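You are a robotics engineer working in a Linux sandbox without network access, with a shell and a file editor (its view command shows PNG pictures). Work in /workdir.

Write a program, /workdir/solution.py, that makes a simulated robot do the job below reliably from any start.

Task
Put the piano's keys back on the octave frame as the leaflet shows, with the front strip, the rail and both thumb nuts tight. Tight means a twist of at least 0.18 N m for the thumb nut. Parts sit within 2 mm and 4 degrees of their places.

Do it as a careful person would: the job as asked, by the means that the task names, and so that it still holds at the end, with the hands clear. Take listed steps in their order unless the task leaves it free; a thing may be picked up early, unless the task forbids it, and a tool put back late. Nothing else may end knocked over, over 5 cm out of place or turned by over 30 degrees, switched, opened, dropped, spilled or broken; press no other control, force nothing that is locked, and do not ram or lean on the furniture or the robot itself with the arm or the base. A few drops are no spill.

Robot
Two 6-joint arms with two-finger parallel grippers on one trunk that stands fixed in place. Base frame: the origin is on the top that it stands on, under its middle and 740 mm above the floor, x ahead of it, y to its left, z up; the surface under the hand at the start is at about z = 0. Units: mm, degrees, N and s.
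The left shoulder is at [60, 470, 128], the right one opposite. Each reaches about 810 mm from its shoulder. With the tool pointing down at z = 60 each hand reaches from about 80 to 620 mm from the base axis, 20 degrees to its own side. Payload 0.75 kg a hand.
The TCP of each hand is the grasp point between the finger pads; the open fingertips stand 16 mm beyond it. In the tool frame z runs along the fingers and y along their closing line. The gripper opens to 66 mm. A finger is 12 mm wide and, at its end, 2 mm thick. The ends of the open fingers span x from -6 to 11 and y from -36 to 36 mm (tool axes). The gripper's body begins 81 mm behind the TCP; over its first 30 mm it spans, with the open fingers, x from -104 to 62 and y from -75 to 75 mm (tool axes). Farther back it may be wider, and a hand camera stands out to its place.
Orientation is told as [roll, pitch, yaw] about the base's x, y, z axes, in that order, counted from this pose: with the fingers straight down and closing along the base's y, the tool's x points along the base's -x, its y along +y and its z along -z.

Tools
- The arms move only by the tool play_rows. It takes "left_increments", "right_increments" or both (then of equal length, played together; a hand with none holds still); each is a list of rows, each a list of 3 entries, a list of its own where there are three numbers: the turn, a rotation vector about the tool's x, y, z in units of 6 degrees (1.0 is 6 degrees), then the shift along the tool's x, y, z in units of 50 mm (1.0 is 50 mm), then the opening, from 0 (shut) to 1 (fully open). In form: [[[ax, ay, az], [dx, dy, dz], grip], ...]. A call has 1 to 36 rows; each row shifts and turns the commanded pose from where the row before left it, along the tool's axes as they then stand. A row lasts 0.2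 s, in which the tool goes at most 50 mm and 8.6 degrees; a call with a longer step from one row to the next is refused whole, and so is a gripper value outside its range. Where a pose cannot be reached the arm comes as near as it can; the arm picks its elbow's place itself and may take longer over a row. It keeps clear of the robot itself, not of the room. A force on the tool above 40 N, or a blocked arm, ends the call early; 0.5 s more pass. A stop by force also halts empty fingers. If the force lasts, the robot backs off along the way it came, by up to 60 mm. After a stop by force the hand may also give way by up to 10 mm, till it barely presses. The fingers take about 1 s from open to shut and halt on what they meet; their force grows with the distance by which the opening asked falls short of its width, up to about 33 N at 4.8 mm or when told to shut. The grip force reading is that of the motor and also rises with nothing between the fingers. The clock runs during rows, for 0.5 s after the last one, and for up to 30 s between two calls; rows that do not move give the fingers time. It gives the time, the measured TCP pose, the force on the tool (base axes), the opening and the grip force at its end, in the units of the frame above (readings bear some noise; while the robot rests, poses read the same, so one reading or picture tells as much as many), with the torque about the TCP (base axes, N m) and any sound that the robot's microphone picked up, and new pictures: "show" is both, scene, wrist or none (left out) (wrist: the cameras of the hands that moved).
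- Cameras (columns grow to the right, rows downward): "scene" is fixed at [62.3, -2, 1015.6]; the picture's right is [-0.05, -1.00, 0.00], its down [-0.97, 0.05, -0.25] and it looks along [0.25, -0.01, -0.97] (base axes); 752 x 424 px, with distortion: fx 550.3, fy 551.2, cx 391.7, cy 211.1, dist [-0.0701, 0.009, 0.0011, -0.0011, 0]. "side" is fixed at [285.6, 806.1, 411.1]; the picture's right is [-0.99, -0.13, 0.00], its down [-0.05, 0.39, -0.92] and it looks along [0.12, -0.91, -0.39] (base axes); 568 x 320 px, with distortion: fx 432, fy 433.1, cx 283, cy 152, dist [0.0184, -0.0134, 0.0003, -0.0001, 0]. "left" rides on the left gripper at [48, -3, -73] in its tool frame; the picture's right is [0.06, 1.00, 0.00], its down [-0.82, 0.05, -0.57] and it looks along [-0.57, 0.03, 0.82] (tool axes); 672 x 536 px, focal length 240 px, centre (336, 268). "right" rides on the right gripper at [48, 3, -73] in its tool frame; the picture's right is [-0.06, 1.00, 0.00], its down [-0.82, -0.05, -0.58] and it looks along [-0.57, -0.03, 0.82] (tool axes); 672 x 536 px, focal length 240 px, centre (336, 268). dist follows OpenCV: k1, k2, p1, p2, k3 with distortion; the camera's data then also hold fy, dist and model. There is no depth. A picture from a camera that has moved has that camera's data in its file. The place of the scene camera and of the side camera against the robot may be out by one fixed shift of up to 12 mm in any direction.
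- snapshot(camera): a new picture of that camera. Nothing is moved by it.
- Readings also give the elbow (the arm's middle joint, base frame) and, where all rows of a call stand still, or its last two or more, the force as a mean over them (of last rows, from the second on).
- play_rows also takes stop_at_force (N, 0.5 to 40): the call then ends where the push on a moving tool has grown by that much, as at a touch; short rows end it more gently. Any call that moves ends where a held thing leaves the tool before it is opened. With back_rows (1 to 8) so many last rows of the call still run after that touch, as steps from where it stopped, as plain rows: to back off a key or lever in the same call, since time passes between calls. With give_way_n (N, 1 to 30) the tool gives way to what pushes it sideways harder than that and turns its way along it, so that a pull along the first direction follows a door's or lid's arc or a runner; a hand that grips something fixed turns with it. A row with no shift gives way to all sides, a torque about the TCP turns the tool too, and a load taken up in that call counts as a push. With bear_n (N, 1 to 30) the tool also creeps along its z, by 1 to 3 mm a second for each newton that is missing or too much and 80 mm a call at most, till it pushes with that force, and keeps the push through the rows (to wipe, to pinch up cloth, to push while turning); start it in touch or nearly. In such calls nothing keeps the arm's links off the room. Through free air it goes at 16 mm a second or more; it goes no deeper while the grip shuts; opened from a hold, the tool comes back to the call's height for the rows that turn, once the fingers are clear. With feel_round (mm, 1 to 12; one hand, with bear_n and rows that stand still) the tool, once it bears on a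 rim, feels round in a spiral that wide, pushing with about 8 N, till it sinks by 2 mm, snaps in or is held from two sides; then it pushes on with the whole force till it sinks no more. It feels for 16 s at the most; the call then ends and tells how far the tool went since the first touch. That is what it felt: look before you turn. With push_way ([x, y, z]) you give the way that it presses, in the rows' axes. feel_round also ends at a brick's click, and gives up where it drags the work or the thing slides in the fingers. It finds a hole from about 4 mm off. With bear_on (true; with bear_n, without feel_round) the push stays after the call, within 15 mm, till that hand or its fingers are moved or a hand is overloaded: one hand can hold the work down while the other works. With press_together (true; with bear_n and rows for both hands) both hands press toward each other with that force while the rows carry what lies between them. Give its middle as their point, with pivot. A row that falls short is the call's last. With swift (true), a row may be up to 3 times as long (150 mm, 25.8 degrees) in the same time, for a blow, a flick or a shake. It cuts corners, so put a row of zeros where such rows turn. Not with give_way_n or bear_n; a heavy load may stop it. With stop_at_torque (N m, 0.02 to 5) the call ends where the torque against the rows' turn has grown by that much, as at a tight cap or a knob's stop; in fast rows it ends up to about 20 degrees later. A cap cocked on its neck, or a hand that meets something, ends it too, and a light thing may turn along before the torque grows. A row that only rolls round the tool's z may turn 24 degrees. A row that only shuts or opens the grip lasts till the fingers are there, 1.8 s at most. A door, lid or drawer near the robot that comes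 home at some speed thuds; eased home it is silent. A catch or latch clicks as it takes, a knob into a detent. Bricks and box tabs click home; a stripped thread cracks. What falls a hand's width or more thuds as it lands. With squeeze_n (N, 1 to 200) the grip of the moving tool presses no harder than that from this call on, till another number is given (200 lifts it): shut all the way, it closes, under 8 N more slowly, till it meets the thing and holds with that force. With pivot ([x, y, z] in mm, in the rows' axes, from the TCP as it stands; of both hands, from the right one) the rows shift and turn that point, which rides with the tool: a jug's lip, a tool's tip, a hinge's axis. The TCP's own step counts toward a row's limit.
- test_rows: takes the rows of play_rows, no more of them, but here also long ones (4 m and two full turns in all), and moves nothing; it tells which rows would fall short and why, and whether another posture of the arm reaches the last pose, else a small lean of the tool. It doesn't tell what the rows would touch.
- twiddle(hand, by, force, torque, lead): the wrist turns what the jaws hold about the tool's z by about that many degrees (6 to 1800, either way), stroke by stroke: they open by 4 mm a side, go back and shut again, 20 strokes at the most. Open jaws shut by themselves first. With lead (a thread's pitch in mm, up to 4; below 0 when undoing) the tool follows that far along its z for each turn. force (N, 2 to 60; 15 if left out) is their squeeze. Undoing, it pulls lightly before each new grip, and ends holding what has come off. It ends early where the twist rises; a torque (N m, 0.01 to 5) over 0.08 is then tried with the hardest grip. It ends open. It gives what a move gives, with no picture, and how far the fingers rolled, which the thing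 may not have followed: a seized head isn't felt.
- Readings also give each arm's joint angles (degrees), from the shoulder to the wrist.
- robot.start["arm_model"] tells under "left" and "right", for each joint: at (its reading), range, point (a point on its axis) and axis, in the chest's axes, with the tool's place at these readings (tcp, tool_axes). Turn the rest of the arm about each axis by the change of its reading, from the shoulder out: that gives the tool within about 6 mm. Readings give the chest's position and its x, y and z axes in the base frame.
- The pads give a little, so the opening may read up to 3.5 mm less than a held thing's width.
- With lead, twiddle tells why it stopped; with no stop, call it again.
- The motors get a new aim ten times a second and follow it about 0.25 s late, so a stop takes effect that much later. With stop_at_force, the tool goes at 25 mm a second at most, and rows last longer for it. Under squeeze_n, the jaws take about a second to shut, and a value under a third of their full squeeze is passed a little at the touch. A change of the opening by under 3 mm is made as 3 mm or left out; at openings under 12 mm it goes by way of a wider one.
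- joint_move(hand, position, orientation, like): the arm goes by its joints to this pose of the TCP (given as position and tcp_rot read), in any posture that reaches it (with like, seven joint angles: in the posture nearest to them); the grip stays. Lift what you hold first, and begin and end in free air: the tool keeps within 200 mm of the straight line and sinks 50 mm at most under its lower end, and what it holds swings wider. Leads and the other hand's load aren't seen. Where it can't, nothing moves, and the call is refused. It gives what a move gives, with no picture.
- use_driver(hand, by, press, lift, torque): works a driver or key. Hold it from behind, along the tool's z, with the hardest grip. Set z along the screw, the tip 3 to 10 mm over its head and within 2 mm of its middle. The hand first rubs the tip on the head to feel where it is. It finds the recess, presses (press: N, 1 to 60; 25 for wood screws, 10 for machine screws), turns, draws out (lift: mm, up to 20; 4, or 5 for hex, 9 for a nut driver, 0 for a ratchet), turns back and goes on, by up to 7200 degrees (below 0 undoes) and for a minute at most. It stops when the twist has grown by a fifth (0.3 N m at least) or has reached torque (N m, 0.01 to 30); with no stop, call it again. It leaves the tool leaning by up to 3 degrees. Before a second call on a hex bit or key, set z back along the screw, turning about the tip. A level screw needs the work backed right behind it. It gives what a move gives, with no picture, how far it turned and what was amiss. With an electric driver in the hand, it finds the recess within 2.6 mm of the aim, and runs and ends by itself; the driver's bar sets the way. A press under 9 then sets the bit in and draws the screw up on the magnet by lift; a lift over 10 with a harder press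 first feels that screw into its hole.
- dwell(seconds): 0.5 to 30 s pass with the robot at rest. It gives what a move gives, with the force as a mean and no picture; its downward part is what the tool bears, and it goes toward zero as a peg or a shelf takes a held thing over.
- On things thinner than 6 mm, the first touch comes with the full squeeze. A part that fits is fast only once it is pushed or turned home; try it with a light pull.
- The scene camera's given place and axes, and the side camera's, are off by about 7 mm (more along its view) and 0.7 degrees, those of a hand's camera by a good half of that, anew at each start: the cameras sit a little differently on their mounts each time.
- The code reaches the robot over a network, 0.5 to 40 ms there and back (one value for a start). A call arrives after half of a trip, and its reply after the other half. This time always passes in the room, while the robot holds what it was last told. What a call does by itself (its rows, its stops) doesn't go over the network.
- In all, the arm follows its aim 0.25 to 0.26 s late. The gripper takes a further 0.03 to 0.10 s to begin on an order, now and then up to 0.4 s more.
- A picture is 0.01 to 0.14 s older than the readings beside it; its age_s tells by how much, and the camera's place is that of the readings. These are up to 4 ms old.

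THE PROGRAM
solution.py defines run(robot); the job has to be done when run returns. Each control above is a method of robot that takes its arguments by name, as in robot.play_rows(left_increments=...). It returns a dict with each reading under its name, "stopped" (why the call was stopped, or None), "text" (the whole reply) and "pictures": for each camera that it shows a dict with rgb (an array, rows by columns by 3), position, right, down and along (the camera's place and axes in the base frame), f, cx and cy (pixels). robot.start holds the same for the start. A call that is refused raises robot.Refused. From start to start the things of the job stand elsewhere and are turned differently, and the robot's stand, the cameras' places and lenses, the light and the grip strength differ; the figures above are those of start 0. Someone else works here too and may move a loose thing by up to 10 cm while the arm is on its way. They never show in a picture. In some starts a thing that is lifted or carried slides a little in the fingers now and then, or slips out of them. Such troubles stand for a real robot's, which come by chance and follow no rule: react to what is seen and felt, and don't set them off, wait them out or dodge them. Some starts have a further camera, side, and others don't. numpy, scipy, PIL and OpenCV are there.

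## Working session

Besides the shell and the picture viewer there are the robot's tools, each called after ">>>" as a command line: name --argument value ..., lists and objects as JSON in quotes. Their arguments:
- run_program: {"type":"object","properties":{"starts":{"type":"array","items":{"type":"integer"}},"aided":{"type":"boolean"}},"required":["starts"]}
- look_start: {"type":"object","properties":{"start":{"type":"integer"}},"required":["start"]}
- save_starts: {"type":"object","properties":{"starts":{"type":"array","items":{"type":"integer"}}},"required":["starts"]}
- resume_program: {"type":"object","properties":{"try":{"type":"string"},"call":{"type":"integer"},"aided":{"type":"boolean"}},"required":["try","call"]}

Start 0 reads:
t: 0.0
left_position: [346.9, 63.0, 224.4]
left_tcp_rot: [1.1, 0.8, -0.4]
left_force: [0.8, -0.2, 0.1]
left_torque: [-0.01, 0.0, 0.0]
left_finger_gap: 66.0
left_gripper_force: 0.0
left_joint angles: [54.8, 32.8, 0.0, 42.6, 0.1, 106.0, 54.4]
left_elbow: [182.1, 296.1, 348.0]
right_position: [337.5, -246.0, 248.7]
right_tcp_rot: [-0.7, 0.9, 0.2]
right_force: [-0.1, 0.7, 0.2]
right_torque: [0.0, 0.0, 0.0]
right_finger_gap: 66.0
right_gripper_force: 0.1
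right_joint angles: [38.9, 0.3, 0.0, 85.7, 0.0, 95.2, 38.6]
right_elbow: [107.9, -431.1, 428.0]
chest position: [0.0, -0.1, 128.1]
chest axes: [[1.0, 0.0, 0.0], [0.0, 1.0, 0.0], [0.0, 0.0, 1.0]]
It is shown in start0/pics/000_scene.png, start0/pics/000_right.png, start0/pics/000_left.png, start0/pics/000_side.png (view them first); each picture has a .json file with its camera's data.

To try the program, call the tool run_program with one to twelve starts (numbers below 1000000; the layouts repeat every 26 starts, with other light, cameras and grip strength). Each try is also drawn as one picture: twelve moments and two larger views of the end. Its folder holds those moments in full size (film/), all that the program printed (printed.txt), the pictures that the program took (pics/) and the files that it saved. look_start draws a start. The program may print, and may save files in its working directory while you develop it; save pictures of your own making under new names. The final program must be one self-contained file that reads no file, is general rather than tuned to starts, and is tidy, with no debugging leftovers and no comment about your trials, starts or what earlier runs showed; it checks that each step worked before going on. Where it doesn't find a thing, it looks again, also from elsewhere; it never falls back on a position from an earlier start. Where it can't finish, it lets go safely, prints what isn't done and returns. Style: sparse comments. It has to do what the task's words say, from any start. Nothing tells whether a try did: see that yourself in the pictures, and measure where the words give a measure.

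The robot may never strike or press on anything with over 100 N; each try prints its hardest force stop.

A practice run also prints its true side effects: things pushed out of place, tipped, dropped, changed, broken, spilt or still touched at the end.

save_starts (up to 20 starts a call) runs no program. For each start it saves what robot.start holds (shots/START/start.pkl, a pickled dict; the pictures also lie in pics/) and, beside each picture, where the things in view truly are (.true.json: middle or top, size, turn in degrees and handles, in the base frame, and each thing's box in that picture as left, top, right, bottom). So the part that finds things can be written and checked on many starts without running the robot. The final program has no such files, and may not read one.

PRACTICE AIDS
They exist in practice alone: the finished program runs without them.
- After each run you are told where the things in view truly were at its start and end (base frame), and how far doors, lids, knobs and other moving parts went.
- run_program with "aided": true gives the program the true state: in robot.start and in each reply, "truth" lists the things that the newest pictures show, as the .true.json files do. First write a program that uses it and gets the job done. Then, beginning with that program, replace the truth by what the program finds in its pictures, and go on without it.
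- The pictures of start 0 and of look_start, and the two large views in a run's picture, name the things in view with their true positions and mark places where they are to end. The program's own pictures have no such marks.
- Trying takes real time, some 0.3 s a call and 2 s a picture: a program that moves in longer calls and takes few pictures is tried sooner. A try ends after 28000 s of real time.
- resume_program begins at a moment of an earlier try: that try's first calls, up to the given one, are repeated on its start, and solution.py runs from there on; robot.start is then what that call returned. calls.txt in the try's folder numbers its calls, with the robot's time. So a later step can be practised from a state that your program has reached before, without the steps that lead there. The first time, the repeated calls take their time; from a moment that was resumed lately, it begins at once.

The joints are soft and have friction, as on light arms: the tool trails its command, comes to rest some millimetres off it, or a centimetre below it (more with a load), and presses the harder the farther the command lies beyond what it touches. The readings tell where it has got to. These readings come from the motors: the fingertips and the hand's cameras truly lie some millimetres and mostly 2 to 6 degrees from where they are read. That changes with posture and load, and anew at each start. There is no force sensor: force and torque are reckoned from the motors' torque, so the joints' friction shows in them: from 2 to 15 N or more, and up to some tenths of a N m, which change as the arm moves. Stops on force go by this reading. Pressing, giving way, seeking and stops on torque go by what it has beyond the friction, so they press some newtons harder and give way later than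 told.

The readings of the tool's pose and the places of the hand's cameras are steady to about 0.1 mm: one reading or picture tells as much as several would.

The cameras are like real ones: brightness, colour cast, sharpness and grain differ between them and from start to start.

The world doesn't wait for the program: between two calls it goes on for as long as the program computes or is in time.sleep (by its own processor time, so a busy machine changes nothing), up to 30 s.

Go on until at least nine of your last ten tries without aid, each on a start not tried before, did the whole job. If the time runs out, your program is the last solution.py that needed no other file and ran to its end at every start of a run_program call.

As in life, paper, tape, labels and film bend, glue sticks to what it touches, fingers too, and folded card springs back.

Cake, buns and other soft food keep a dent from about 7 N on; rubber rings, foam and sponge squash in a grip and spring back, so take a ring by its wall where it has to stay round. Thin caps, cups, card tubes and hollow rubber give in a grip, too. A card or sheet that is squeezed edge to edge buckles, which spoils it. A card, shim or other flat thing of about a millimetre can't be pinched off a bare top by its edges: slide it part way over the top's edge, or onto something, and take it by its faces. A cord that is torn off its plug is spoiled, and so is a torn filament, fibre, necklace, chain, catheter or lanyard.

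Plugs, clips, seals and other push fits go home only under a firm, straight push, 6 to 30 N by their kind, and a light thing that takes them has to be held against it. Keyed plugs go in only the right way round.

```bash
cd /workdir; ls -laR . | head -60; cat start0/pics/*.json; nproc; free -g
```

```text
.:
total 16
drwxr-xr-x  4 agent agent 4096 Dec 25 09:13 .
drwxr-xr-x 22 root  root  4096 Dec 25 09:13 ..
drwxr-xr-x  2 agent agent 4096 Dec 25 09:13 pics
drwxr-xr-x  3 agent agent 4096 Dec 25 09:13 start0

./pics:
total 8
drwxr-xr-x 2 agent agent 4096 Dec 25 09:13 .
drwxr-xr-x 4 agent agent 4096 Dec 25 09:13 ..

./start0:
total 12
drwxr-xr-x 3 agent agent 4096 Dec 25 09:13 .
drwxr-xr-x 4 agent agent 4096 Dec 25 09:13 ..
drwxr-xr-x 2 agent agent 4096 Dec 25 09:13 pics

./start0/pics:
total 1860
drwxr-xr-x 2 agent agent   4096 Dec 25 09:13 .
drwxr-xr-x 3 agent agent   4096 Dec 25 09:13 ..
-rw-r--r-- 1 agent agent    194 Jan  1  1970 000_left.json
-rw-r--r-- 1 agent agent 538448 Jan  1  1970 000_left.png
-rw-r--r-- 1 agent agent    196 Jan  1  1970 000_right.json
-rw-r--r-- 1 agent agent 574397 Jan  1  1970 000_right.png
-rw-r--r-- 1 agent agent    273 Jan  1  1970 000_scene.json
-rw-r--r-- 1 agent agent 464965 Jan  1  1970 000_scene.png
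-rw-r--r-- 1 agent agent    274 Jan  1  1970 000_side.json
-rw-r--r-- 1 agent agent 293425 Jan  1  1970 000_side.png
{"position": [300.0, 59.1, 297.4], "right": [-0.0514, 0.9984, 0.0218], "down": [0.8258, 0.0303, 0.5631], "along": [0.5616, 0.0469, -0.8261], "f": 240.4, "cx": 336.0, "cy": 268.0, "age_s": 0.043}{"position": [290.6, -243.5, 322.6], "right": [0.0563, 0.9984, -0.012], "down": [0.8262, -0.0399, 0.5619], "along": [0.5605, -0.0415, -0.8271], "f": 240.4, "cx": 336.0, "cy": 268.0, "age_s": 0.04}{"position": [62.3, -2.0, 1015.6], "right": [-0.0505, -0.9987, 0.0], "down": [-0.9658, 0.0488, -0.2545], "along": [0.2542, -0.0129, -0.9671], "f": 550.3, "cx": 391.7, "cy": 211.1, "fy": 551.2, "dist": [-0.0701, 0.009, 0.0011, -0.0011, 0], "model": "radial", "age_s": 0.044}{"position": [285.6, 806.1, 411.1], "right": [-0.9911, -0.1328, 0.0], "down": [-0.0523, 0.3902, -0.9192], "along": [0.122, -0.9111, -0.3937], "f": 432.0, "cx": 283.0, "cy": 152.0, "fy": 433.1, "dist": [0.0184, -0.0134, 0.0003, -0.0001, 0], "model": "radial", "age_s": 0.034}2
               total        used        free      shared  buff/cache   available
Mem:               3           0           3           0           0           3
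Swap:              0           0           0
```

View /workdir/start0/pics/000_scene.png

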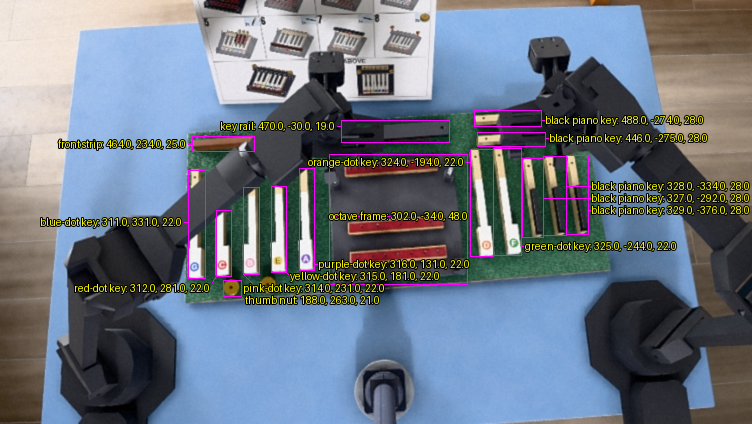

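View /workdir/start0/pics/000_right.png

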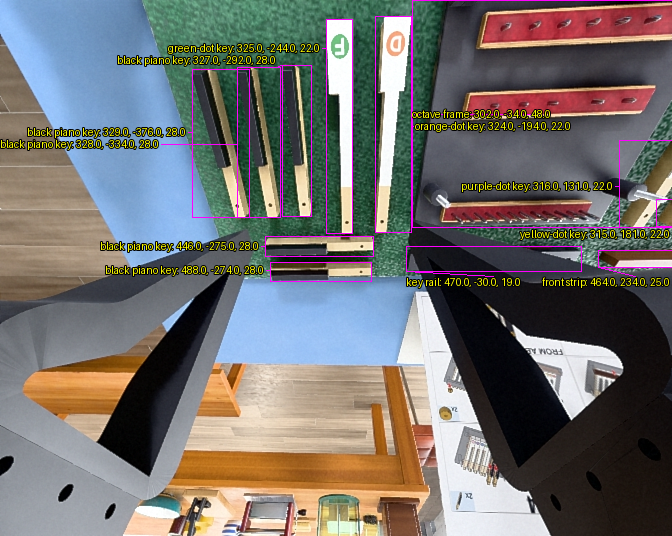

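View /workdir/start0/pics/000_left.png

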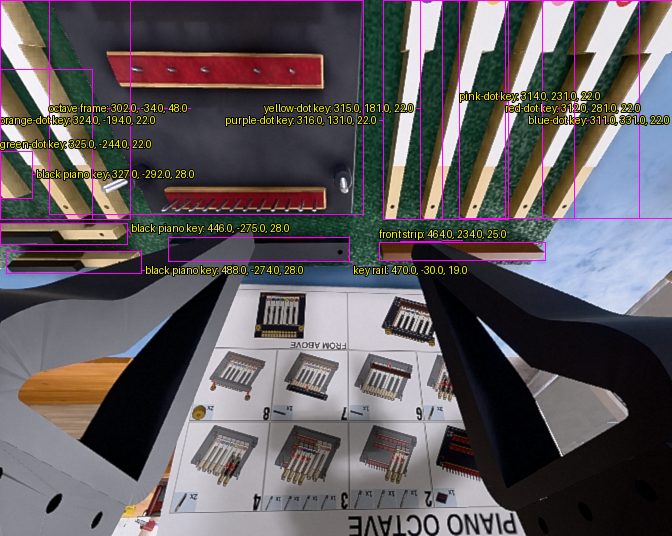

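View /workdir/start0/pics/000_side.png

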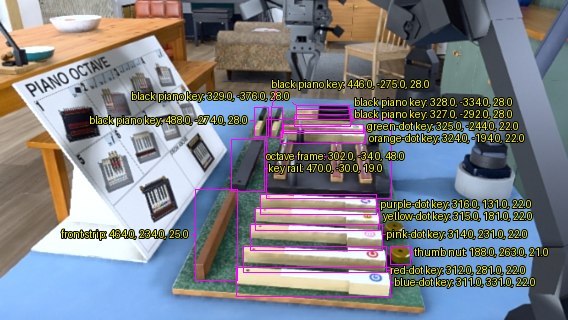

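>>> save_starts --starts '[0,1,2,3,4,5,6,7,8,9,10,11,12]'

```text
shots/0: start.pkl, pics/000_scene.true.json, pics/000_right.true.json, pics/000_left.true.json, pics/000_side.true.json
shots/1: start.pkl, pics/000_scene.true.json, pics/000_right.true.json, pics/000_left.true.json, pics/000_side.true.json
shots/2: start.pkl, pics/000_scene.true.json, pics/000_right.true.json, pics/000_left.true.json, pics/000_side.true.json
shots/3: start.pkl, pics/000_scene.true.json, pics/000_right.true.json, pics/000_left.true.json, pics/000_side.true.json
shots/4: start.pkl, pics/000_scene.true.json, pics/000_right.true.json, pics/000_left.true.json, pics/000_side.true.json
shots/5: start.pkl, pics/000_scene.true.json, pics/000_right.true.json, pics/000_left.true.json, pics/000_side.true.json
shots/6: start.pkl, pics/000_scene.true.json, pics/000_right.true.json, pics/000_left.true.json, pics/000_side.true.json
shots/7: start.pkl, pics/000_scene.true.json, pics/000_right.true.json, pics/000_left.true.json, pics/000_side.true.json
shots/8: start.pkl, pics/000_scene.true.json, pics/000_right.true.json, pics/000_left.true.json, pics/000_side.true.json
shots/9: start.pkl, pics/000_scene.true.json, pics/000_right.true.json, pics/000_left.true.json, pics/000_side.true.json
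shots/10: start.pkl, pics/000_scene.true.json, pics/000_right.true.json, pics/000_left.true.json, pics/000_side.true.json
shots/11: start.pkl, pics/000_scene.true.json, pics/000_right.true.json, pics/000_left.true.json, pics/000_side.true.json
shots/12: start.pkl, pics/000_scene.true.json, pics/000_right.true.json, pics/000_left.true.json, pics/000_side.true.json
```

>>> look_start --start 1

```text
t: 0.0
left_position: [340.2, 93.8, 224.9]
left_tcp_rot: [1.0, 0.8, -0.4]
left_force: [0.6, 0.5, -0.5]
left_torque: [0.01, 0.0, -0.03]
left_finger_gap: 66.0
left_gripper_force: 0.0
left_joint angles: [53.3, 24.2, 0.0, 56.7, 0.0, 100.4, 52.9]
left_elbow: [166.1, 328.1, 377.0]
right_position: [309.6, -168.9, 226.2]
right_tcp_rot: [-0.9, 0.8, 0.3]
right_force: [0.0, 0.1, 0.4]
right_torque: [0.02, 0.05, -0.02]
right_finger_gap: 66.0
right_gripper_force: 0.0
right_joint angles: [50.3, 7.0, 0.0, 81.6, 0.1, 92.6, 50.0]
right_elbow: [121.2, -396.2, 419.1]
chest position: [0.0, -0.1, 128.3]
chest axes: [[1.0, -0.0002, 0.0], [0.0002, 1.0, 0.0], [0.0, 0.0, 1.0]]
pictures: runs/002_start1/pics/000_scene.png, runs/002_start1/pics/000_right.png, runs/002_start1/pics/000_left.png, runs/002_start1/pics/000_side.png
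```

```bash
cd /workdir; ls shots/0 shots/0/pics; python3 -c "
import json
for c in ['scene','left','right','side']:
    print(c); d=json.load(open(f'shots/0/pics/000_{c}.true.json'))
    print(json.dumps(d))
"; python3 -c "
import pickle
d=pickle.load(open('shots/0/start.pkl','rb'))
for k,v in d.items():
    if k=='pictures':
        for c,p in v.items(): print(c,{a:(b if a!='rgb' else b.shape) for a,b in p.items()})
    else: print(k,v)
"; python3 -V; python3 -c "import cv2,scipy,numpy;print(cv2.__version__,scipy.__version__,numpy.__version__)"; pip list 2>/dev/null
```

```text
shots/0:
pics
start.pkl

shots/0/pics:
000_left.json
000_left.png
000_left.true.json
000_right.json
000_right.png
000_right.true.json
000_scene.json
000_scene.png
000_scene.true.json
000_side.json
000_side.png
000_side.true.json
scene
{"time_s": 0.0, "things": [{"name": "octave frame", "centre": [302.0, -34.0, 48.0], "size": [236.0, 228.0, 71.0], "yaw": -89.0, "tilt": 0, "foot_top_z": [12.0, 83.0], "box": [329, 154, 467, 284]}, {"name": "red-dot key", "centre": [312.0, 281.0, 22.0], "size": [22.0, 200.0, 20.0], "yaw": -89.0, "tilt": 0, "foot_top_z": [12.0, 32.0], "box": [216, 210, 231, 276]}, {"name": "black piano key", "centre": [327.0, -292.0, 28.0], "size": [12.0, 148.0, 32.0], "yaw": -89.0, "tilt": 0, "foot_top_z": [12.0, 44.0], "box": [522, 158, 543, 237]}, {"name": "orange-dot key", "centre": [324.0, -194.0, 22.0], "size": [22.0, 200.0, 20.0], "yaw": -89.0, "tilt": 0, "foot_top_z": [12.0, 32.0], "box": [470, 149, 493, 256]}, {"name": "black piano key", "centre": [328.0, -334.0, 28.0], "size": [12.0, 148.0, 32.0], "yaw": -89.0, "tilt": 0, "foot_top_z": [12.0, 44.0], "box": [543, 156, 566, 235]}, {"name": "yellow-dot key", "centre": [315.0, 181.0, 22.0], "size": [22.0, 200.0, 20.0], "yaw":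 -89.0, "tilt": 0, "foot_top_z": [12.0, 32.0], "box": [271, 186, 286, 272]}, {"name": "green-dot key", "centre": [325.0, -244.0, 22.0], "size": [22.0, 200.0, 20.0], "yaw": -89.0, "tilt": 0, "foot_top_z": [12.0, 32.0], "box": [493, 148, 521, 255]}, {"name": "black piano key", "centre": [329.0, -376.0, 28.0], "size": [12.0, 148.0, 32.0], "yaw": -89.0, "tilt": 0, "foot_top_z": [12.0, 44.0], "box": [566, 155, 588, 234]}, {"name": "blue-dot key", "centre": [311.0, 331.0, 22.0], "size": [22.0, 200.0, 20.0], "yaw": -89.0, "tilt": 0, "foot_top_z": [12.0, 32.0], "box": [188, 170, 205, 278]}, {"name": "black piano key", "centre": [446.0, -275.0, 28.0], "size": [12.0, 148.0, 32.0], "yaw": 1.0, "tilt": 0, "foot_top_z": [12.0, 44.0], "box": [477, 132, 545, 146]}, {"name": "purple-dot key", "centre": [316.0, 131.0, 22.0], "size": [22.0, 200.0, 20.0], "yaw": -89.0, "tilt": 0, "foot_top_z": [12.0, 32.0], "box": [299, 168, 314, 270]}, {"name": "black piano key", "centre": [488.0, -274.0, 28.0], "size": [12.0, 148.0, 32.0], "yaw": 1.0, "tilt": 0, "foot_top_z": [12.0, 44.0], "box": [474, 110, 541, 126]}, {"name": "pink-dot key", "centre": [314.0, 231.0, 22.0], "size": [23.0, 200.0, 20.0], "yaw": -89.0, "tilt": 0, "foot_top_z": [12.0, 32.0], "box": [243, 187, 259, 274]}, {"name": "front strip", "centre": [464.0, 234.0, 25.0], "size": [212.0, 12.0, 26.0], "yaw": -89.0, "tilt": 0, "foot_top_z": [12.0, 38.0], "box": [192, 136, 254, 151]}, {"name": "key rail", "centre": [470.0, -30.0, 19.0], "size": [232.0, 28.0, 14.0], "yaw": -89.0, "tilt": 0, "foot_top_z": [12.0, 26.0], "box": [341, 120, 449, 142]}, {"name": "thumb nut", "centre": [188.0, 263.0, 21.0], "size": [28.0, 28.0, 18.0], "yaw": -89.0, "tilt": 0, "foot_top_z": [12.0, 30.0], "box": [223, 280, 241, 296]}]}
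left
{"time_s": 0.0, "things": [{"name": "octave frame", "centre": [302.0, -34.0, 48.0], "size": [236.0, 228.0, 71.0], "yaw": -89.0, "tilt": 0, "foot_top_z": [12.0, 83.0], "box": [49, 0, 363, 214]}, {"name": "red-dot key", "centre": [312.0, 281.0, 22.0], "size": [22.0, 200.0, 20.0], "yaw": -89.0, "tilt": 0, "foot_top_z": [12.0, 32.0], "box": [505, 0, 639, 218]}, {"name": "black piano key", "centre": [327.0, -292.0, 28.0], "size": [12.0, 148.0, 32.0], "yaw": -89.0, "tilt": 0, "foot_top_z": [12.0, 44.0], "box": [0, 151, 32, 198]}, {"name": "orange-dot key", "centre": [324.0, -194.0, 22.0], "size": [22.0, 200.0, 20.0], "yaw": -89.0, "tilt": 0, "foot_top_z": [12.0, 32.0], "box": [0, 0, 130, 219]}, {"name": "black piano key", "centre": [328.0, -334.0, 28.0], "size": [12.0, 148.0, 32.0], "yaw": -89.0, "tilt": 0, "foot_top_z": [12.0, 44.0]}, {"name": "yellow-dot key", "centre": [315.0, 181.0, 22.0], "size": [22.0, 200.0, 20.0], "yaw": -89.0, "tilt": 0, "foot_top_z": [12.0, 32.0], "box": [420, 0, 508, 219]}, {"name": "green-dot key", "centre": [325.0, -244.0, 22.0], "size": [22.0, 200.0, 20.0], "yaw": -89.0, "tilt": 0, "foot_top_z": [12.0, 32.0], "box": [0, 69, 92, 219]}, {"name": "black piano key", "centre": [329.0, -376.0, 28.0], "size": [12.0, 148.0, 32.0], "yaw": -89.0, "tilt": 0, "foot_top_z": [12.0, 44.0]}, {"name": "blue-dot key", "centre": [311.0, 331.0, 22.0], "size": [22.0, 200.0, 20.0], "yaw": -89.0, "tilt": 0, "foot_top_z": [12.0, 32.0], "box": [542, 0, 672, 218]}, {"name": "black piano key", "centre": [446.0, -275.0, 28.0], "size": [12.0, 148.0, 32.0], "yaw": 1.0, "tilt": 0, "foot_top_z": [12.0, 44.0], "box": [0, 223, 127, 244]}, {"name": "purple-dot key", "centre": [316.0, 131.0, 22.0], "size": [22.0, 200.0, 20.0], "yaw": -89.0, "tilt": 0, "foot_top_z": [12.0, 32.0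], "box": [383, 0, 442, 219]}, {"name": "black piano key", "centre": [488.0, -274.0, 28.0], "size": [12.0, 148.0, 32.0], "yaw": 1.0, "tilt": 0, "foot_top_z": [12.0, 44.0], "box": [6, 251, 141, 273]}, {"name": "pink-dot key", "centre": [314.0, 231.0, 22.0], "size": [23.0, 200.0, 20.0], "yaw": -89.0, "tilt": 0, "foot_top_z": [12.0, 32.0], "box": [459, 0, 574, 218]}, {"name": "front strip", "centre": [464.0, 234.0, 25.0], "size": [212.0, 12.0, 26.0], "yaw": -89.0, "tilt": 0, "foot_top_z": [12.0, 38.0], "box": [379, 242, 545, 260]}, {"name": "key rail", "centre": [470.0, -30.0, 19.0], "size": [232.0, 28.0, 14.0], "yaw": -89.0, "tilt": 0, "foot_top_z": [12.0, 26.0], "box": [168, 237, 349, 261]}, {"name": "thumb nut", "centre": [188.0, 263.0, 21.0], "size": [28.0, 28.0, 18.0], "yaw": -89.0, "tilt": 0, "foot_top_z": [12.0, 30.0]}]}
right
{"time_s": 0.0, "things": [{"name": "octave frame", "centre": [302.0, -34.0, 48.0], "size": [236.0, 228.0, 71.0], "yaw": -89.0, "tilt": 0, "foot_top_z": [12.0, 83.0], "box": [412, 0, 672, 227]}, {"name": "red-dot key", "centre": [312.0, 281.0, 22.0], "size": [22.0, 200.0, 20.0], "yaw": -89.0, "tilt": 0, "foot_top_z": [12.0, 32.0]}, {"name": "black piano key", "centre": [327.0, -292.0, 28.0], "size": [12.0, 148.0, 32.0], "yaw": -89.0, "tilt": 0, "foot_top_z": [12.0, 44.0], "box": [282, 65, 311, 216]}, {"name": "orange-dot key", "centre": [324.0, -194.0, 22.0], "size": [22.0, 200.0, 20.0], "yaw": -89.0, "tilt": 0, "foot_top_z": [12.0, 32.0], "box": [375, 16, 411, 232]}, {"name": "black piano key", "centre": [328.0, -334.0, 28.0], "size": [12.0, 148.0, 32.0], "yaw": -89.0, "tilt": 0, "foot_top_z": [12.0, 44.0], "box": [237, 67, 280, 217]}, {"name": "yellow-dot key", "centre": [315.0, 181.0, 22.0], "size": [22.0, 200.0, 20.0], "yaw": -89.0, "tilt":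 0, "foot_top_z": [12.0, 32.0], "box": [656, 199, 672, 226]}, {"name": "green-dot key", "centre": [325.0, -244.0, 22.0], "size": [22.0, 200.0, 20.0], "yaw": -89.0, "tilt": 0, "foot_top_z": [12.0, 32.0], "box": [326, 19, 352, 233]}, {"name": "black piano key", "centre": [329.0, -376.0, 28.0], "size": [12.0, 148.0, 32.0], "yaw": -89.0, "tilt": 0, "foot_top_z": [12.0, 44.0], "box": [192, 69, 249, 217]}, {"name": "blue-dot key", "centre": [311.0, 331.0, 22.0], "size": [22.0, 200.0, 20.0], "yaw": -89.0, "tilt": 0, "foot_top_z": [12.0, 32.0]}, {"name": "black piano key", "centre": [446.0, -275.0, 28.0], "size": [12.0, 148.0, 32.0], "yaw": 1.0, "tilt": 0, "foot_top_z": [12.0, 44.0], "box": [265, 236, 373, 256]}, {"name": "purple-dot key", "centre": [316.0, 131.0, 22.0], "size": [22.0, 200.0, 20.0], "yaw": -89.0, "tilt": 0, "foot_top_z": [12.0, 32.0], "box": [619, 140, 672, 227]}, {"name": "black piano key", "centre": [488.0, -274.0, 28.0], "size": [12.0, 148.0, 32.0], "yaw": 1.0, "tilt": 0, "foot_top_z": [12.0, 44.0], "box": [270, 262, 371, 281]}, {"name": "pink-dot key", "centre": [314.0, 231.0, 22.0], "size": [23.0, 200.0, 20.0], "yaw": -89.0, "tilt": 0, "foot_top_z": [12.0, 32.0]}, {"name": "front strip", "centre": [464.0, 234.0, 25.0], "size": [212.0, 12.0, 26.0], "yaw": -89.0, "tilt": 0, "foot_top_z": [12.0, 38.0], "box": [598, 250, 672, 267]}, {"name": "key rail", "centre": [470.0, -30.0, 19.0], "size": [232.0, 28.0, 14.0], "yaw": -89.0, "tilt": 0, "foot_top_z": [12.0, 26.0], "box": [406, 246, 581, 271]}, {"name": "thumb nut", "centre": [188.0, 263.0, 21.0], "size": [28.0, 28.0, 18.0], "yaw": -89.0, "tilt": 0, "foot_top_z": [12.0, 30.0]}]}
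side
{"time_s": 0.0, "things": [{"name": "octave frame", "centre": [302.0, -34.0, 48.0], "size": [236.0, 228.0, 71.0], "yaw": -89.0, "tilt": 0, "foot_top_z": [12.0, 83.0], "box": [266, 119, 391, 198]}, {"name": "red-dot key", "centre": [312.0, 281.0, 22.0], "size": [22.0, 200.0, 20.0], "yaw": -89.0, "tilt": 0, "foot_top_z": [12.0, 32.0], "box": [243, 246, 386, 272]}, {"name": "black piano key", "centre": [327.0, -292.0, 28.0], "size": [12.0, 148.0, 32.0], "yaw": -89.0, "tilt": 0, "foot_top_z": [12.0, 44.0], "box": [294, 114, 350, 126]}, {"name": "orange-dot key", "centre": [324.0, -194.0, 22.0], "size": [22.0, 200.0, 20.0], "yaw": -89.0, "tilt": 0, "foot_top_z": [12.0, 32.0], "box": [280, 131, 365, 143]}, {"name": "black piano key", "centre": [328.0, -334.0, 28.0], "size": [12.0, 148.0, 32.0], "yaw": -89.0, "tilt": 0, "foot_top_z": [12.0, 44.0], "box": [296, 109, 350, 119]}, {"name": "yellow-dot key", "centre": [315.0, 181.0, 22.0], "size": [22.0, 200.0, 20.0], "yaw": -89.0, "tilt": 0, "foot_top_z": [12.0, 32.0], "box": [255, 208, 379, 230]}, {"name": "green-dot key", "centre": [325.0, -244.0, 22.0], "size": [22.0, 200.0, 20.0], "yaw": -89.0, "tilt": 0, "foot_top_z": [12.0, 32.0], "box": [283, 124, 363, 133]}, {"name": "black piano key", "centre": [329.0, -376.0, 28.0], "size": [12.0, 148.0, 32.0], "yaw": -89.0, "tilt": 0, "foot_top_z": [12.0, 44.0], "box": [296, 105, 349, 114]}, {"name": "blue-dot key", "centre": [311.0, 331.0, 22.0], "size": [22.0, 200.0, 20.0], "yaw": -89.0, "tilt": 0, "foot_top_z": [12.0, 32.0], "box": [236, 267, 390, 296]}, {"name": "black piano key", "centre": [446.0, -275.0, 28.0], "size": [12.0, 148.0, 32.0], "yaw": 1.0, "tilt": 0, "foot_top_z": [12.0, 44.0], "box": [271, 107, 282, 137]}, {"name": "purple-dot key", "centre": [316.0, 131.0, 22.0],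 "size": [22.0, 200.0, 20.0], "yaw": -89.0, "tilt": 0, "foot_top_z": [12.0, 32.0], "box": [260, 194, 376, 214]}, {"name": "black piano key", "centre": [488.0, -274.0, 28.0], "size": [12.0, 148.0, 32.0], "yaw": 1.0, "tilt": 0, "foot_top_z": [12.0, 44.0], "box": [254, 107, 268, 136]}, {"name": "pink-dot key", "centre": [314.0, 231.0, 22.0], "size": [23.0, 200.0, 20.0], "yaw": -89.0, "tilt": 0, "foot_top_z": [12.0, 32.0], "box": [250, 224, 382, 250]}, {"name": "front strip", "centre": [464.0, 234.0, 25.0], "size": [212.0, 12.0, 26.0], "yaw": -89.0, "tilt": 0, "foot_top_z": [12.0, 38.0], "box": [195, 189, 237, 280]}, {"name": "key rail", "centre": [470.0, -30.0, 19.0], "size": [232.0, 28.0, 14.0], "yaw": -89.0, "tilt": 0, "foot_top_z": [12.0, 26.0], "box": [231, 139, 264, 191]}, {"name": "thumb nut", "centre": [188.0, 263.0, 21.0], "size": [28.0, 28.0, 18.0], "yaw": -89.0, "tilt": 0, "foot_top_z": [12.0, 30.0], "box": [390, 246, 410, 264]}]}
stopped None
text t: 0.0
left_position: [346.9, 63.0, 224.4]
left_tcp_rot: [1.1, 0.8, -0.4]
left_force: [0.8, -0.2, 0.1]
left_torque: [-0.01, 0.0, 0.0]
left_finger_gap: 66.0
left_gripper_force: 0.0
left_joint angles: [54.8, 32.8, 0.0, 42.6, 0.1, 106.0, 54.4]
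left_elbow: [182.1, 296.1, 348.0]
right_position: [337.5, -246.0, 248.7]
right_tcp_rot: [-0.7, 0.9, 0.2]
right_force: [-0.1, 0.7, 0.2]
right_torque: [0.0, 0.0, 0.0]
right_finger_gap: 66.0
right_gripper_force: 0.1
right_joint angles: [38.9, 0.3, 0.0, 85.7, 0.0, 95.2, 38.6]
right_elbow: [107.9, -431.1, 428.0]
chest position: [0.0, -0.1, 128.1]
chest axes: [[1.0, 0.0, 0.0], [0.0, 1.0, 0.0], [0.0, 0.0, 1.0]]
t 0.0
left_position [346.9, 63.0, 224.4]
left_tcp_rot [1.1, 0.8, -0.4]
left_force [0.8, -0.2, 0.1]
left_torque [-0.01, 0.0, 0.0]
left_finger_gap 66.0
left_gripper_force 0.0
left_joint angles [54.8, 32.8, 0.0, 42.6, 0.1, 106.0, 54.4]
left_elbow [182.1, 296.1, 348.0]
right_position [337.5, -246.0, 248.7]
right_tcp_rot [-0.7, 0.9, 0.2]
right_force [-0.1, 0.7, 0.2]
right_torque [0.0, 0.0, 0.0]
right_finger_gap 66.0
right_gripper_force 0.1
right_joint angles [38.9, 0.3, 0.0, 85.7, 0.0, 95.2, 38.6]
right_elbow [107.9, -431.1, 428.0]
chest position [0.0, -0.1, 128.1]
chest axes [[1.0, 0.0, 0.0], [0.0, 1.0, 0.0], [0.0, 0.0, 1.0]]
scene {'position': array([  62.3,   -2. , 1015.6]), 'right': array([-0.0505, -0.9987,  0.    ]), 'down': array([-0.9658,  0.0488, -0.2545]), 'along': array([ 0.2542, -0.0129, -0.9671]), 'f': 550.3, 'cx': 391.7, 'cy': 211.1, 'fy': 551.2, 'dist': array([-0.0701,  0.009 ,  0.0011, -0.0011,  0.    ]), 'model': 'radial', 'age_s': 0.044, 'rgb': (424, 752, 3)}
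right {'position': array([ 290.6, -243.5,  322.6]), 'right': array([ 0.0563,  0.9984, -0.012 ]), 'down': array([ 0.8262, -0.0399,  0.5619]), 'along': array([ 0.5605, -0.0415, -0.8271]), 'f': 240.4, 'cx': 336.0, 'cy': 268.0, 'age_s': 0.04, 'rgb': (536, 672, 3)}
left {'position': array([300. ,  59.1, 297.4]), 'right': array([-0.0514,  0.9984,  0.0218]), 'down': array([0.8258, 0.0303, 0.5631]), 'along': array([ 0.5616,  0.0469, -0.8261]), 'f': 240.4, 'cx': 336.0, 'cy': 268.0, 'age_s': 0.043, 'rgb': (536, 672, 3)}
side {'position': array([285.6, 806.1, 411.1]), 'right': array([-0.9911, -0.1328,  0.    ]), 'down': array([-0.0523,  0.3902, -0.9192]), 'along': array([ 0.122 , -0.9111, -0.3937]), 'f': 432.0, 'cx': 283.0, 'cy': 152.0, 'fy': 433.1, 'dist': array([ 0.0184, -0.0134,  0.0003, -0.0001,  0.    ]), 'model': 'radial', 'age_s': 0.034, 'rgb': (320, 568, 3)}
arm_model {'left': {'at': [54.8, 32.77, 0.0, 42.58, 0.05, 106.05, 54.37], 'range': [[-175.0, 175.0], [-104.0, 70.0], [0.0, 0.0], [2.0, 178.0], [-175.0, 175.0], [-105.0, 126.0], [-175.0, 175.0]], 'point': [[60.0, 470.0, -48.0], [60.0, 470.0, 0.0], [60.0, 470.0, 0.0], [182.4, 296.4, 220.1], [294.0, 138.3, 270.7], [349.7, 59.2, 296.0], [348.2, 61.2, 191.2]], 'axis': [[0.0, 0.0, -1.0], [0.8172, 0.5764, 0.0], [0.0, 0.0, 0.0], [0.8172, 0.5764, 0.0], [-0.5576, 0.7906, -0.2529], [0.8173, 0.5762, -0.0009], [0.0148, -0.0194, 0.9997]], 'slides': [False, False, False, False, False, False, False], 'tcp': [346.9, 63.1, 96.3], 'tool_axes': [[-0.9999, 0.007, 0.0141], [0.0073, 0.9998, 0.0193], [-0.014, 0.0194, -0.9997]]}, 'right': {'at': [38.9, 0.34, 0.0, 85.69, 0.01, 95.15, 38.6], 'range': [[-175.0, 175.0], [-104.0, 70.0], [0.0, 0.0], [2.0, 178.0], [-175.0, 175.0], [-105.0, 126.0], [-175.0, 175.0]], 'point': [[60.0, -470.0, -48.0], [60.0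, -470.0, 0.0], [60.0, -470.0, 0.0], [107.7, -431.5, 299.7], [263.0, -306.2, 313.5], [340.7, -243.5, 320.4], [339.0, -244.9, 215.7]], 'axis': [[0.0, 0.0, 1.0], [-0.628, 0.7782, 0.0], [0.0, 0.0, 0.0], [-0.628, 0.7782, 0.0], [0.7764, 0.6265, 0.0692], [-0.628, 0.7782, 0.0001], [-0.0162, -0.0129, -0.9998]], 'slides': [False, False, False, False, False, False, False], 'tcp': [337.5, -246.1, 120.7], 'tool_axes': [[-0.9999, -0.0043, 0.0154], [-0.0045, 0.9999, -0.0128], [-0.0154, -0.0129, -0.9998]]}}
Python 3.13.15
4.12.0 1.16.1 2.3.5
```

View /workdir/runs/002_start1/pics/000_scene.png

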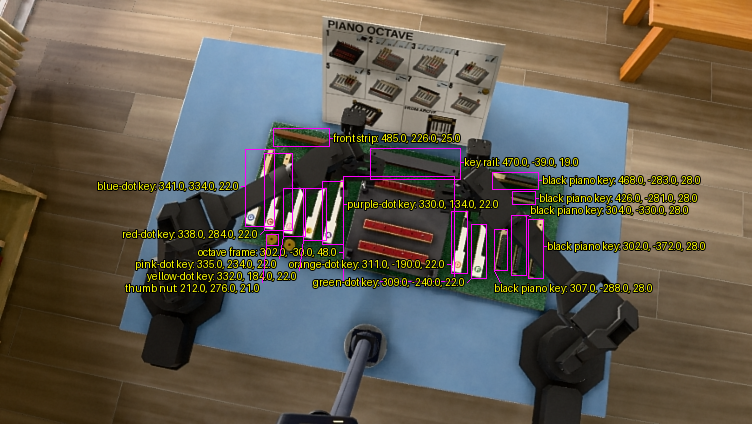

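>>> save_starts --starts '[13,14,15,16,17,18,19,20,21,22,23,24,25]'

```text
shots/13: start.pkl, pics/000_scene.true.json, pics/000_right.true.json, pics/000_left.true.json, pics/000_side.true.json
shots/14: start.pkl, pics/000_scene.true.json, pics/000_right.true.json, pics/000_left.true.json, pics/000_side.true.json
shots/15: start.pkl, pics/000_scene.true.json, pics/000_right.true.json, pics/000_left.true.json, pics/000_side.true.json
shots/16: start.pkl, pics/000_scene.true.json, pics/000_right.true.json, pics/000_left.true.json, pics/000_side.true.json
shots/17: start.pkl, pics/000_scene.true.json, pics/000_right.true.json, pics/000_left.true.json, pics/000_side.true.json
shots/18: start.pkl, pics/000_scene.true.json, pics/000_right.true.json, pics/000_left.true.json, pics/000_side.true.json
shots/19: start.pkl, pics/000_scene.true.json, pics/000_right.true.json, pics/000_left.true.json, pics/000_side.true.json
shots/20: start.pkl, pics/000_scene.true.json, pics/000_right.true.json, pics/000_left.true.json, pics/000_side.true.json
shots/21: start.pkl, pics/000_scene.true.json, pics/000_right.true.json, pics/000_left.true.json, pics/000_side.true.json
shots/22: start.pkl, pics/000_scene.true.json, pics/000_right.true.json, pics/000_left.true.json, pics/000_side.true.json
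shots/23: start.pkl, pics/000_scene.true.json, pics/000_right.true.json, pics/000_left.true.json, pics/000_side.true.json
shots/24: start.pkl, pics/000_scene.true.json, pics/000_right.true.json, pics/000_left.true.json, pics/000_side.true.json
shots/25: start.pkl, pics/000_scene.true.json, pics/000_right.true.json, pics/000_left.true.json, pics/000_side.true.json
```

```bash
cd /workdir; mkdir -p tmp; cat > tmp/lay.py <<'E'
import json,glob,pickle,numpy as np,cv2
for s in range(26):
    try: d=pickle.load(open(f'shots/{s}/start.pkl','rb'))
    except Exception as e: continue
    T={}
    for f in sorted(glob.glob(f'shots/{s}/pics/*.true.json')):
        for t in json.load(open(f))['things']:
            T[(t['name'],tuple(t['centre']))]=t
    fr=[t for t in T.values() if t['name']=='octave frame'][0]
    a=np.radians(fr['yaw']+90); R=np.array([[np.cos(a),np.sin(a)],[-np.sin(a),np.cos(a)]])
    print(s,'frame',fr['centre'],fr['yaw'],fr['size'],list(d['pictures']),d['pictures']['scene']['position'],d['pictures']['scene']['f'],d['pictures']['scene']['rgb'].shape,d['pictures']['left']['f'],d['pictures']['left']['rgb'].shape)
    o=[]
    for t in sorted(T.values(),key=lambda t:-t['centre'][1]):
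        if t is fr: continue
        p=R@(np.array(t['centre'][:2])-fr['centre'][:2])
        o.append(f"{t['name'][:6]}({p[0]:.0f},{p[1]:.0f},{t['yaw']-fr['yaw']:.0f})")
    print('   ',' '.join(o))
E
python3 tmp/lay.py
```

```text
0 frame [302.0, -34.0, 48.0] -89.0 [236.0, 228.0, 71.0] ['scene', 'right', 'left', 'side'] [  62.3   -2.  1015.6] 550.3 (424, 752, 3) 240.4 (536, 672, 3)
    blue-d(15,365,0) red-do(15,315,0) thumb (-109,299,0) front (167,265,0) pink-d(17,265,0) yellow(17,215,0) purple(17,165,0) key ra(168,1,0) orange(19,-160,0) green-(19,-210,0) black (182,-243,90) black (140,-243,90) black (20,-258,0) black (21,-300,0) black (21,-342,0)
1 frame [302.0, -30.0, 48.0] -93.0 [236.0, 228.0, 71.0] ['scene', 'right', 'left', 'side'] [  -2.2  -69.2 1358.3] 550.3 (424, 752, 3) 240.4 (536, 672, 3)
    blue-d(20,366,0) red-do(20,315,0) thumb (-106,301,0) pink-d(19,265,0) front (169,265,0) yellow(19,215,0) purple(19,165,0) key ra(168,-0,0) orange(17,-159,0) green-(18,-209,0) black (137,-244,90) black (179,-244,90) black (18,-257,0) black (18,-299,0) black (18,-342,0)
2 frame [303.0, -20.0, 48.0] -91.0 [236.0, 228.0, 71.0] ['scene', 'right', 'left', 'side'] [  42.1   96.5 1001. ] 483.9 (424, 752, 3) 240.4 (536, 672, 3)
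    blue-d(19,364,0) red-do(19,314,0) thumb (-106,300,0) pink-d(18,264,0) front (168,265,0) yellow(19,214,0) purple(19,164,0) key ra(168,-0,0) orange(18,-160,0) green-(18,-210,0) black (138,-245,90) black (180,-245,90) black (20,-258,0) black (19,-300,0) black (19,-342,0)
3 frame [311.0, 25.0, 48.0] -91.0 [236.0, 228.0, 71.0] ['scene', 'right', 'left', 'side'] [  -7.7  -78.8 1351.5] 550.3 (424, 752, 3) 240.4 (536, 672, 3)
    blue-d(18,364,0) red-do(18,314,0) thumb (-118,312,-40) pink-d(17,264,0) front (167,265,0) yellow(17,214,0) purple(18,164,0) key ra(168,-0,0) orange(18,-160,0) green-(18,-210,0) black (138,-244,90) black (180,-244,90) black (20,-258,0) black (19,-300,0) black (19,-342,0)
4 frame [289.0, 2.0, 48.0] -93.0 [236.0, 228.0, 71.0] ['scene', 'right', 'left', 'side'] [ 129.9   -4.5 1030.2] 511.3 (424, 752, 3) 240.4 (536, 672, 3)
    blue-d(21,365,0) red-do(21,315,0) thumb (-105,300,0) pink-d(20,264,0) front (170,263,0) yellow(20,214,0) purple(24,149,-3) key ra(168,-1,0) orange(17,-160,0) green-(17,-210,0) black (137,-245,90) black (179,-246,90) black (18,-258,0) black (17,-301,0) black (17,-343,0)
5 frame [299.0, -1.0, 48.0] -94.0 [236.0, 228.0, 71.0] ['scene', 'right', 'left', 'side'] [ 16.1 155.1 983.2] 471.3 (424, 752, 3) 240.4 (536, 672, 3)
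    blue-d(18,365,0) red-do(18,315,0) thumb (-107,299,0) pink-d(18,265,0) front (168,265,0) yellow(18,215,0) purple(19,165,0) key ra(168,-0,0) orange(19,-160,0) green-(19,-210,0) black (139,-244,90) black (181,-244,90) black (20,-258,0) black (20,-300,0) black (20,-342,0)
6 frame [289.0, -13.0, 48.0] -95.0 [236.0, 228.0, 71.0] ['scene', 'right', 'left', 'side'] [ 170.    47.1 1384.8] 550.3 (424, 752, 3) 240.4 (536, 672, 3)
    blue-d(17,365,0) red-do(18,315,0) thumb (-108,300,0) pink-d(17,264,0) front (167,266,0) yellow(17,215,0) purple(18,165,0) key ra(169,1,0) orange(19,-160,0) green-(19,-210,0) black (140,-244,90) black (182,-243,90) black (21,-258,0) black (20,-300,0) black (21,-342,0)
7 frame [290.0, 23.0, 48.0] -93.0 [236.0, 228.0, 71.0] ['scene', 'right', 'left', 'side'] [  99.5 -184.4  995. ] 519.4 (424, 752, 3) 240.4 (536, 672, 3)
    blue-d(21,365,0) red-do(21,315,0) thumb (-105,301,0) pink-d(20,264,0) front (170,263,0) yellow(20,214,0) purple(19,164,0) key ra(168,-1,0) orange(16,-160,0) green-(16,-210,0) black (136,-245,90) black (178,-245,90) black (17,-258,0) black (17,-301,0) black (16,-343,0)
8 frame [300.0, -32.0, 48.0] -92.0 [236.0, 228.0, 71.0] ['scene', 'right', 'left', 'side'] [ 133.8  -16.9 1032.9] 540.9 (424, 752, 3) 240.4 (536, 672, 3)
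    blue-d(18,365,0) red-do(31,311,5) thumb (-107,300,0) pink-d(19,265,0) front (169,265,0) yellow(19,215,0) purple(18,165,0) key ra(168,-0,0) orange(18,-160,0) green-(18,-210,0) black (138,-244,90) black (180,-244,90) black (19,-258,0) black (18,-301,0) black (19,-343,0)
9 frame [301.0, -18.0, 48.0] -93.0 [236.0, 228.0, 71.0] ['scene', 'right', 'left', 'side'] [ 9.9300e+01 -1.0000e+00  1.0214e+03] 543.4 (424, 752, 3) 240.4 (536, 672, 3)
    blue-d(14,365,0) red-do(15,315,0) thumb (-110,299,0) pink-d(15,265,0) front (165,266,0) yellow(16,215,0) purple(16,165,0) key ra(167,1,0) orange(19,-160,0) green-(19,-210,0) black (140,-243,91) black (182,-243,91) black (21,-258,1) black (21,-300,1) black (22,-342,1)
10 frame [294.0, 91.0, 48.0] -93.0 [236.0, 228.0, 71.0] ['scene', 'right', 'left', 'side'] [ 34.4 -99.7 976.1] 492.3 (424, 752, 3) 240.4 (536, 672, 3)
    blue-d(21,365,0) red-do(21,315,0) thumb (-105,301,0) pink-d(19,264,0) front (169,263,0) yellow(19,215,0) purple(18,165,0) key ra(167,-1,0) orange(16,-160,0) green-(16,-210,0) black (136,-245,90) black (178,-245,90) black (17,-258,0) black (16,-301,0) black (16,-343,0)
11 frame [288.0, -24.0, 48.0] -89.0 [236.0, 228.0, 71.0] ['scene', 'right', 'left', 'side'] [ 149.5   48.  1037.8] 452.7 (424, 752, 3) 240.4 (536, 672, 3)
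    blue-d(18,365,0) red-do(18,315,0) thumb (-107,300,0) front (169,264,0) pink-d(19,265,0) yellow(18,215,0) purple(18,165,0) key ra(168,-1,0) orange(18,-160,0) green-(18,-210,0) black (180,-244,90) black (138,-244,90) black (19,-258,0) black (19,-300,0) black (19,-342,0)
12 frame [298.0, -1.0, 48.0] -92.0 [236.0, 228.0, 71.0] ['scene', 'right', 'left', 'side'] [-131.6 -129.1 1311. ] 550.3 (424, 752, 3) 240.4 (536, 672, 3)
    blue-d(22,384,14) red-do(18,315,0) thumb (-108,299,0) pink-d(18,265,0) front (168,265,0) yellow(19,215,0) purple(18,165,0) key ra(168,-0,0) orange(19,-160,0) green-(18,-210,0) black (139,-244,90) black (181,-244,90) black (20,-258,0) black (19,-301,0) black (20,-343,0)
13 frame [266.0, 24.0, 48.0] -96.0 [236.0, 228.0, 71.0] ['scene', 'right', 'left', 'side'] [  14.9 -152.2  976.3] 482.9 (424, 752, 3) 240.4 (536, 672, 3)
    blue-d(17,365,0) red-do(17,316,0) thumb (-108,299,0) pink-d(17,265,0) front (167,266,0) yellow(18,215,0) purple(18,165,0) key ra(168,1,0) orange(19,-160,0) green-(19,-210,0) black (139,-244,90) black (20,-258,0) black (181,-243,90) black (20,-300,0) black (21,-342,0)
14 frame [299.0, -21.0, 48.0] -94.0 [236.0, 228.0, 71.0] ['scene', 'right', 'left', 'side'] [ 128.7  -73.7 1025. ] 468.1 (424, 752, 3) 240.4 (536, 672, 3)
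    blue-d(18,365,0) red-do(18,315,0) thumb (-107,300,0) pink-d(18,265,0) front (168,265,0) yellow(18,215,0) purple(18,165,0) key ra(168,1,0) orange(18,-160,0) green-(19,-210,0) black (138,-244,90) black (180,-244,90) black (20,-258,0) black (20,-300,0) black (20,-342,0)
15 frame [300.0, 20.0, 48.0] -89.0 [236.0, 228.0, 71.0] ['scene', 'right', 'left', 'side'] [ 890.7 -389.9  633.2] 473.6 (424, 752, 3) 240.4 (536, 672, 3)
    blue-d(17,366,0) red-do(18,316,0) thumb (-118,306,157) front (168,265,0) pink-d(18,266,0) yellow(18,216,0) purple(18,166,0) key ra(168,1,0) orange(18,-159,0) green-(18,-209,0) black (180,-243,90) black (138,-243,90) black (20,-257,0) black (19,-299,0) black (19,-341,0)
16 frame [279.0, 58.0, 48.0] -95.0 [236.0, 228.0, 71.0] ['scene', 'right', 'left', 'side'] [-139.4  179.7 1310.2] 550.3 (424, 752, 3) 240.4 (536, 672, 3)
    blue-d(18,365,0) red-do(19,316,0) thumb (-107,301,0) pink-d(18,266,0) front (168,266,0) yellow(18,215,0) purple(18,165,0) key ra(168,1,0) orange(18,-160,0) green-(17,-209,0) black (138,-244,90) black (19,-257,0) black (180,-243,90) black (18,-300,0) black (19,-342,0)
17 frame [287.0, -19.0, 48.0] -89.0 [236.0, 228.0, 71.0] ['scene', 'right', 'left', 'side'] [ 145.3  172.6 1020.2] 437.4 (424, 752, 3) 240.4 (536, 672, 3)
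    blue-d(19,365,0) red-do(19,315,0) thumb (-106,300,0) front (186,263,180) pink-d(19,265,0) yellow(19,215,0) purple(19,165,0) key ra(168,0,0) orange(18,-160,0) green-(18,-210,0) black (180,-244,90) black (138,-244,90) black (18,-258,0) black (19,-300,0) black (19,-342,0)
18 frame [299.0, -22.0, 48.0] -93.0 [236.0, 228.0, 71.0] ['scene', 'right', 'left', 'side'] [  4.3 100.7 985.3] 489.8 (424, 752, 3) 240.4 (536, 672, 3)
    blue-d(20,365,0) red-do(21,315,0) thumb (-124,300,265) pink-d(20,264,0) front (169,263,0) yellow(20,214,0) purple(19,164,0) key ra(168,-1,0) orange(17,-160,0) green-(17,-210,0) black (137,-245,90) black (179,-245,90) black (18,-258,0) black (18,-300,0) black (17,-343,0)
19 frame [293.0, 87.0, 48.0] -93.0 [236.0, 228.0, 71.0] ['scene', 'right', 'left', 'side'] [ 320.6  275.6 1027.5] 431.1 (424, 752, 3) 240.4 (536, 672, 3)
    blue-d(20,366,0) red-do(20,315,0) thumb (-105,301,0) pink-d(20,265,0) front (169,264,0) yellow(20,215,0) purple(19,165,0) key ra(168,-1,0) orange(17,-160,0) green-(17,-209,0) black (136,-244,90) black (178,-245,90) black (17,-257,0) black (17,-300,0) black (17,-342,0)
20 frame [297.0, 0.0, 48.0] -91.0 [236.0, 228.0, 71.0] ['scene', 'right', 'left', 'side'] [343.8 852.8 344.8] 523.9 (424, 752, 3) 240.4 (536, 672, 3)
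    blue-d(20,365,0) red-do(19,315,0) thumb (-105,301,0) pink-d(19,265,0) front (169,265,0) yellow(19,215,0) purple(19,165,0) key ra(168,-0,0) orange(18,-160,0) green-(18,-210,0) black (137,-245,90) black (179,-244,90) black (19,-258,0) black (18,-300,0) black (18,-342,0)
21 frame [310.0, -21.0, 48.0] -88.0 [236.0, 228.0, 71.0] ['scene', 'right', 'left', 'side'] [ -83.6 -312.6 1298.2] 550.3 (424, 752, 3) 240.4 (536, 672, 3)
    blue-d(19,365,0) red-do(19,315,0) thumb (-107,300,0) front (168,264,0) pink-d(18,265,0) yellow(18,214,0) purple(19,164,0) key ra(168,-1,0) orange(18,-161,0) green-(19,-211,0) black (181,-244,90) black (139,-245,90) black (19,-259,0) black (20,-301,0) black (19,-343,0)
22 frame [293.0, -4.0, 48.0] -88.0 [236.0, 228.0, 71.0] ['scene', 'right', 'left', 'side'] [113.7 239.2 997.6] 406.6 (424, 752, 3) 240.4 (536, 672, 3)
    blue-d(18,366,0) red-do(18,316,0) thumb (-108,300,0) front (167,265,0) pink-d(17,266,0) yellow(18,216,0) purple(18,165,0) key ra(168,0,0) orange(17,-160,0) green-(18,-210,0) black (180,-243,90) black (138,-244,90) black (19,-258,0) black (19,-300,0) black (19,-342,0)
23 frame [303.0, -12.0, 48.0] -91.0 [236.0, 228.0, 71.0] ['scene', 'right', 'left', 'side'] [ 102.9  141.5 1017.4] 438.4 (424, 752, 3) 240.4 (536, 672, 3)
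    blue-d(20,364,0) red-do(20,314,0) thumb (-105,300,0) pink-d(19,264,0) front (169,264,0) yellow(19,214,0) purple(19,164,0) key ra(168,-1,0) orange(18,-161,0) green-(18,-211,0) black (137,-245,90) black (179,-245,90) black (19,-259,0) black (18,-301,0) black (18,-343,0)
24 frame [289.0, -1.0, 48.0] -92.0 [236.0, 228.0, 71.0] ['scene', 'right', 'left', 'side'] [  98.5 -255.8  976.3] 509.2 (424, 752, 3) 240.4 (536, 672, 3)
    blue-d(19,365,0) red-do(19,315,0) thumb (-106,300,0) pink-d(19,265,0) front (169,264,0) yellow(19,215,0) purple(18,165,0) key ra(168,-0,0) orange(18,-159,0) green-(17,-210,0) black (138,-244,90) black (179,-245,90) black (18,-258,0) black (17,-300,0) black (18,-342,0)
25 frame [292.0, 12.0, 48.0] -92.0 [236.0, 228.0, 71.0] ['scene', 'right', 'left', 'side'] [  -2.8  -37.3 1354.7] 550.3 (424, 752, 3) 240.4 (536, 672, 3)
    blue-d(19,365,0) red-do(19,315,0) thumb (-106,300,0) pink-d(19,265,0) front (169,264,0) yellow(19,215,0) purple(18,165,0) key ra(168,-1,0) orange(18,-160,0) green-(17,-211,0) black (137,-245,90) black (179,-245,90) black (18,-259,0) black (18,-301,0) black (18,-343,0)
```

```bash
cd /workdir; cat > tmp/mont.py <<'E'
import cv2,numpy as np,pickle
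ims=[]
for s in range(26):
    im=cv2.imread(f'shots/{s}/pics/000_scene.png'); cv2.putText(im,str(s),(5,25),0,1,(0,0,255),2); ims.append(im)
for k in range(0,26,9):
    p=ims[k:k+9]; 
    while len(p)<9:p.append(np.zeros_like(ims[0]))
    m=np.vstack([np.hstack(p[i:i+3]) for i in (0,3,6)]); cv2.imwrite(f'tmp/m{k}.jpg',m,[1,90])
im=cv2.imread('shots/0/pics/000_left.png'); cv2.imwrite('tmp/a.png',cv2.resize(im[280:536,160:540][::-1,::-1],None,fx=4,fy=4,interpolation=cv2.INTER_CUBIC))
E
python3 tmp/mont.py
```

```text
(no output)
```

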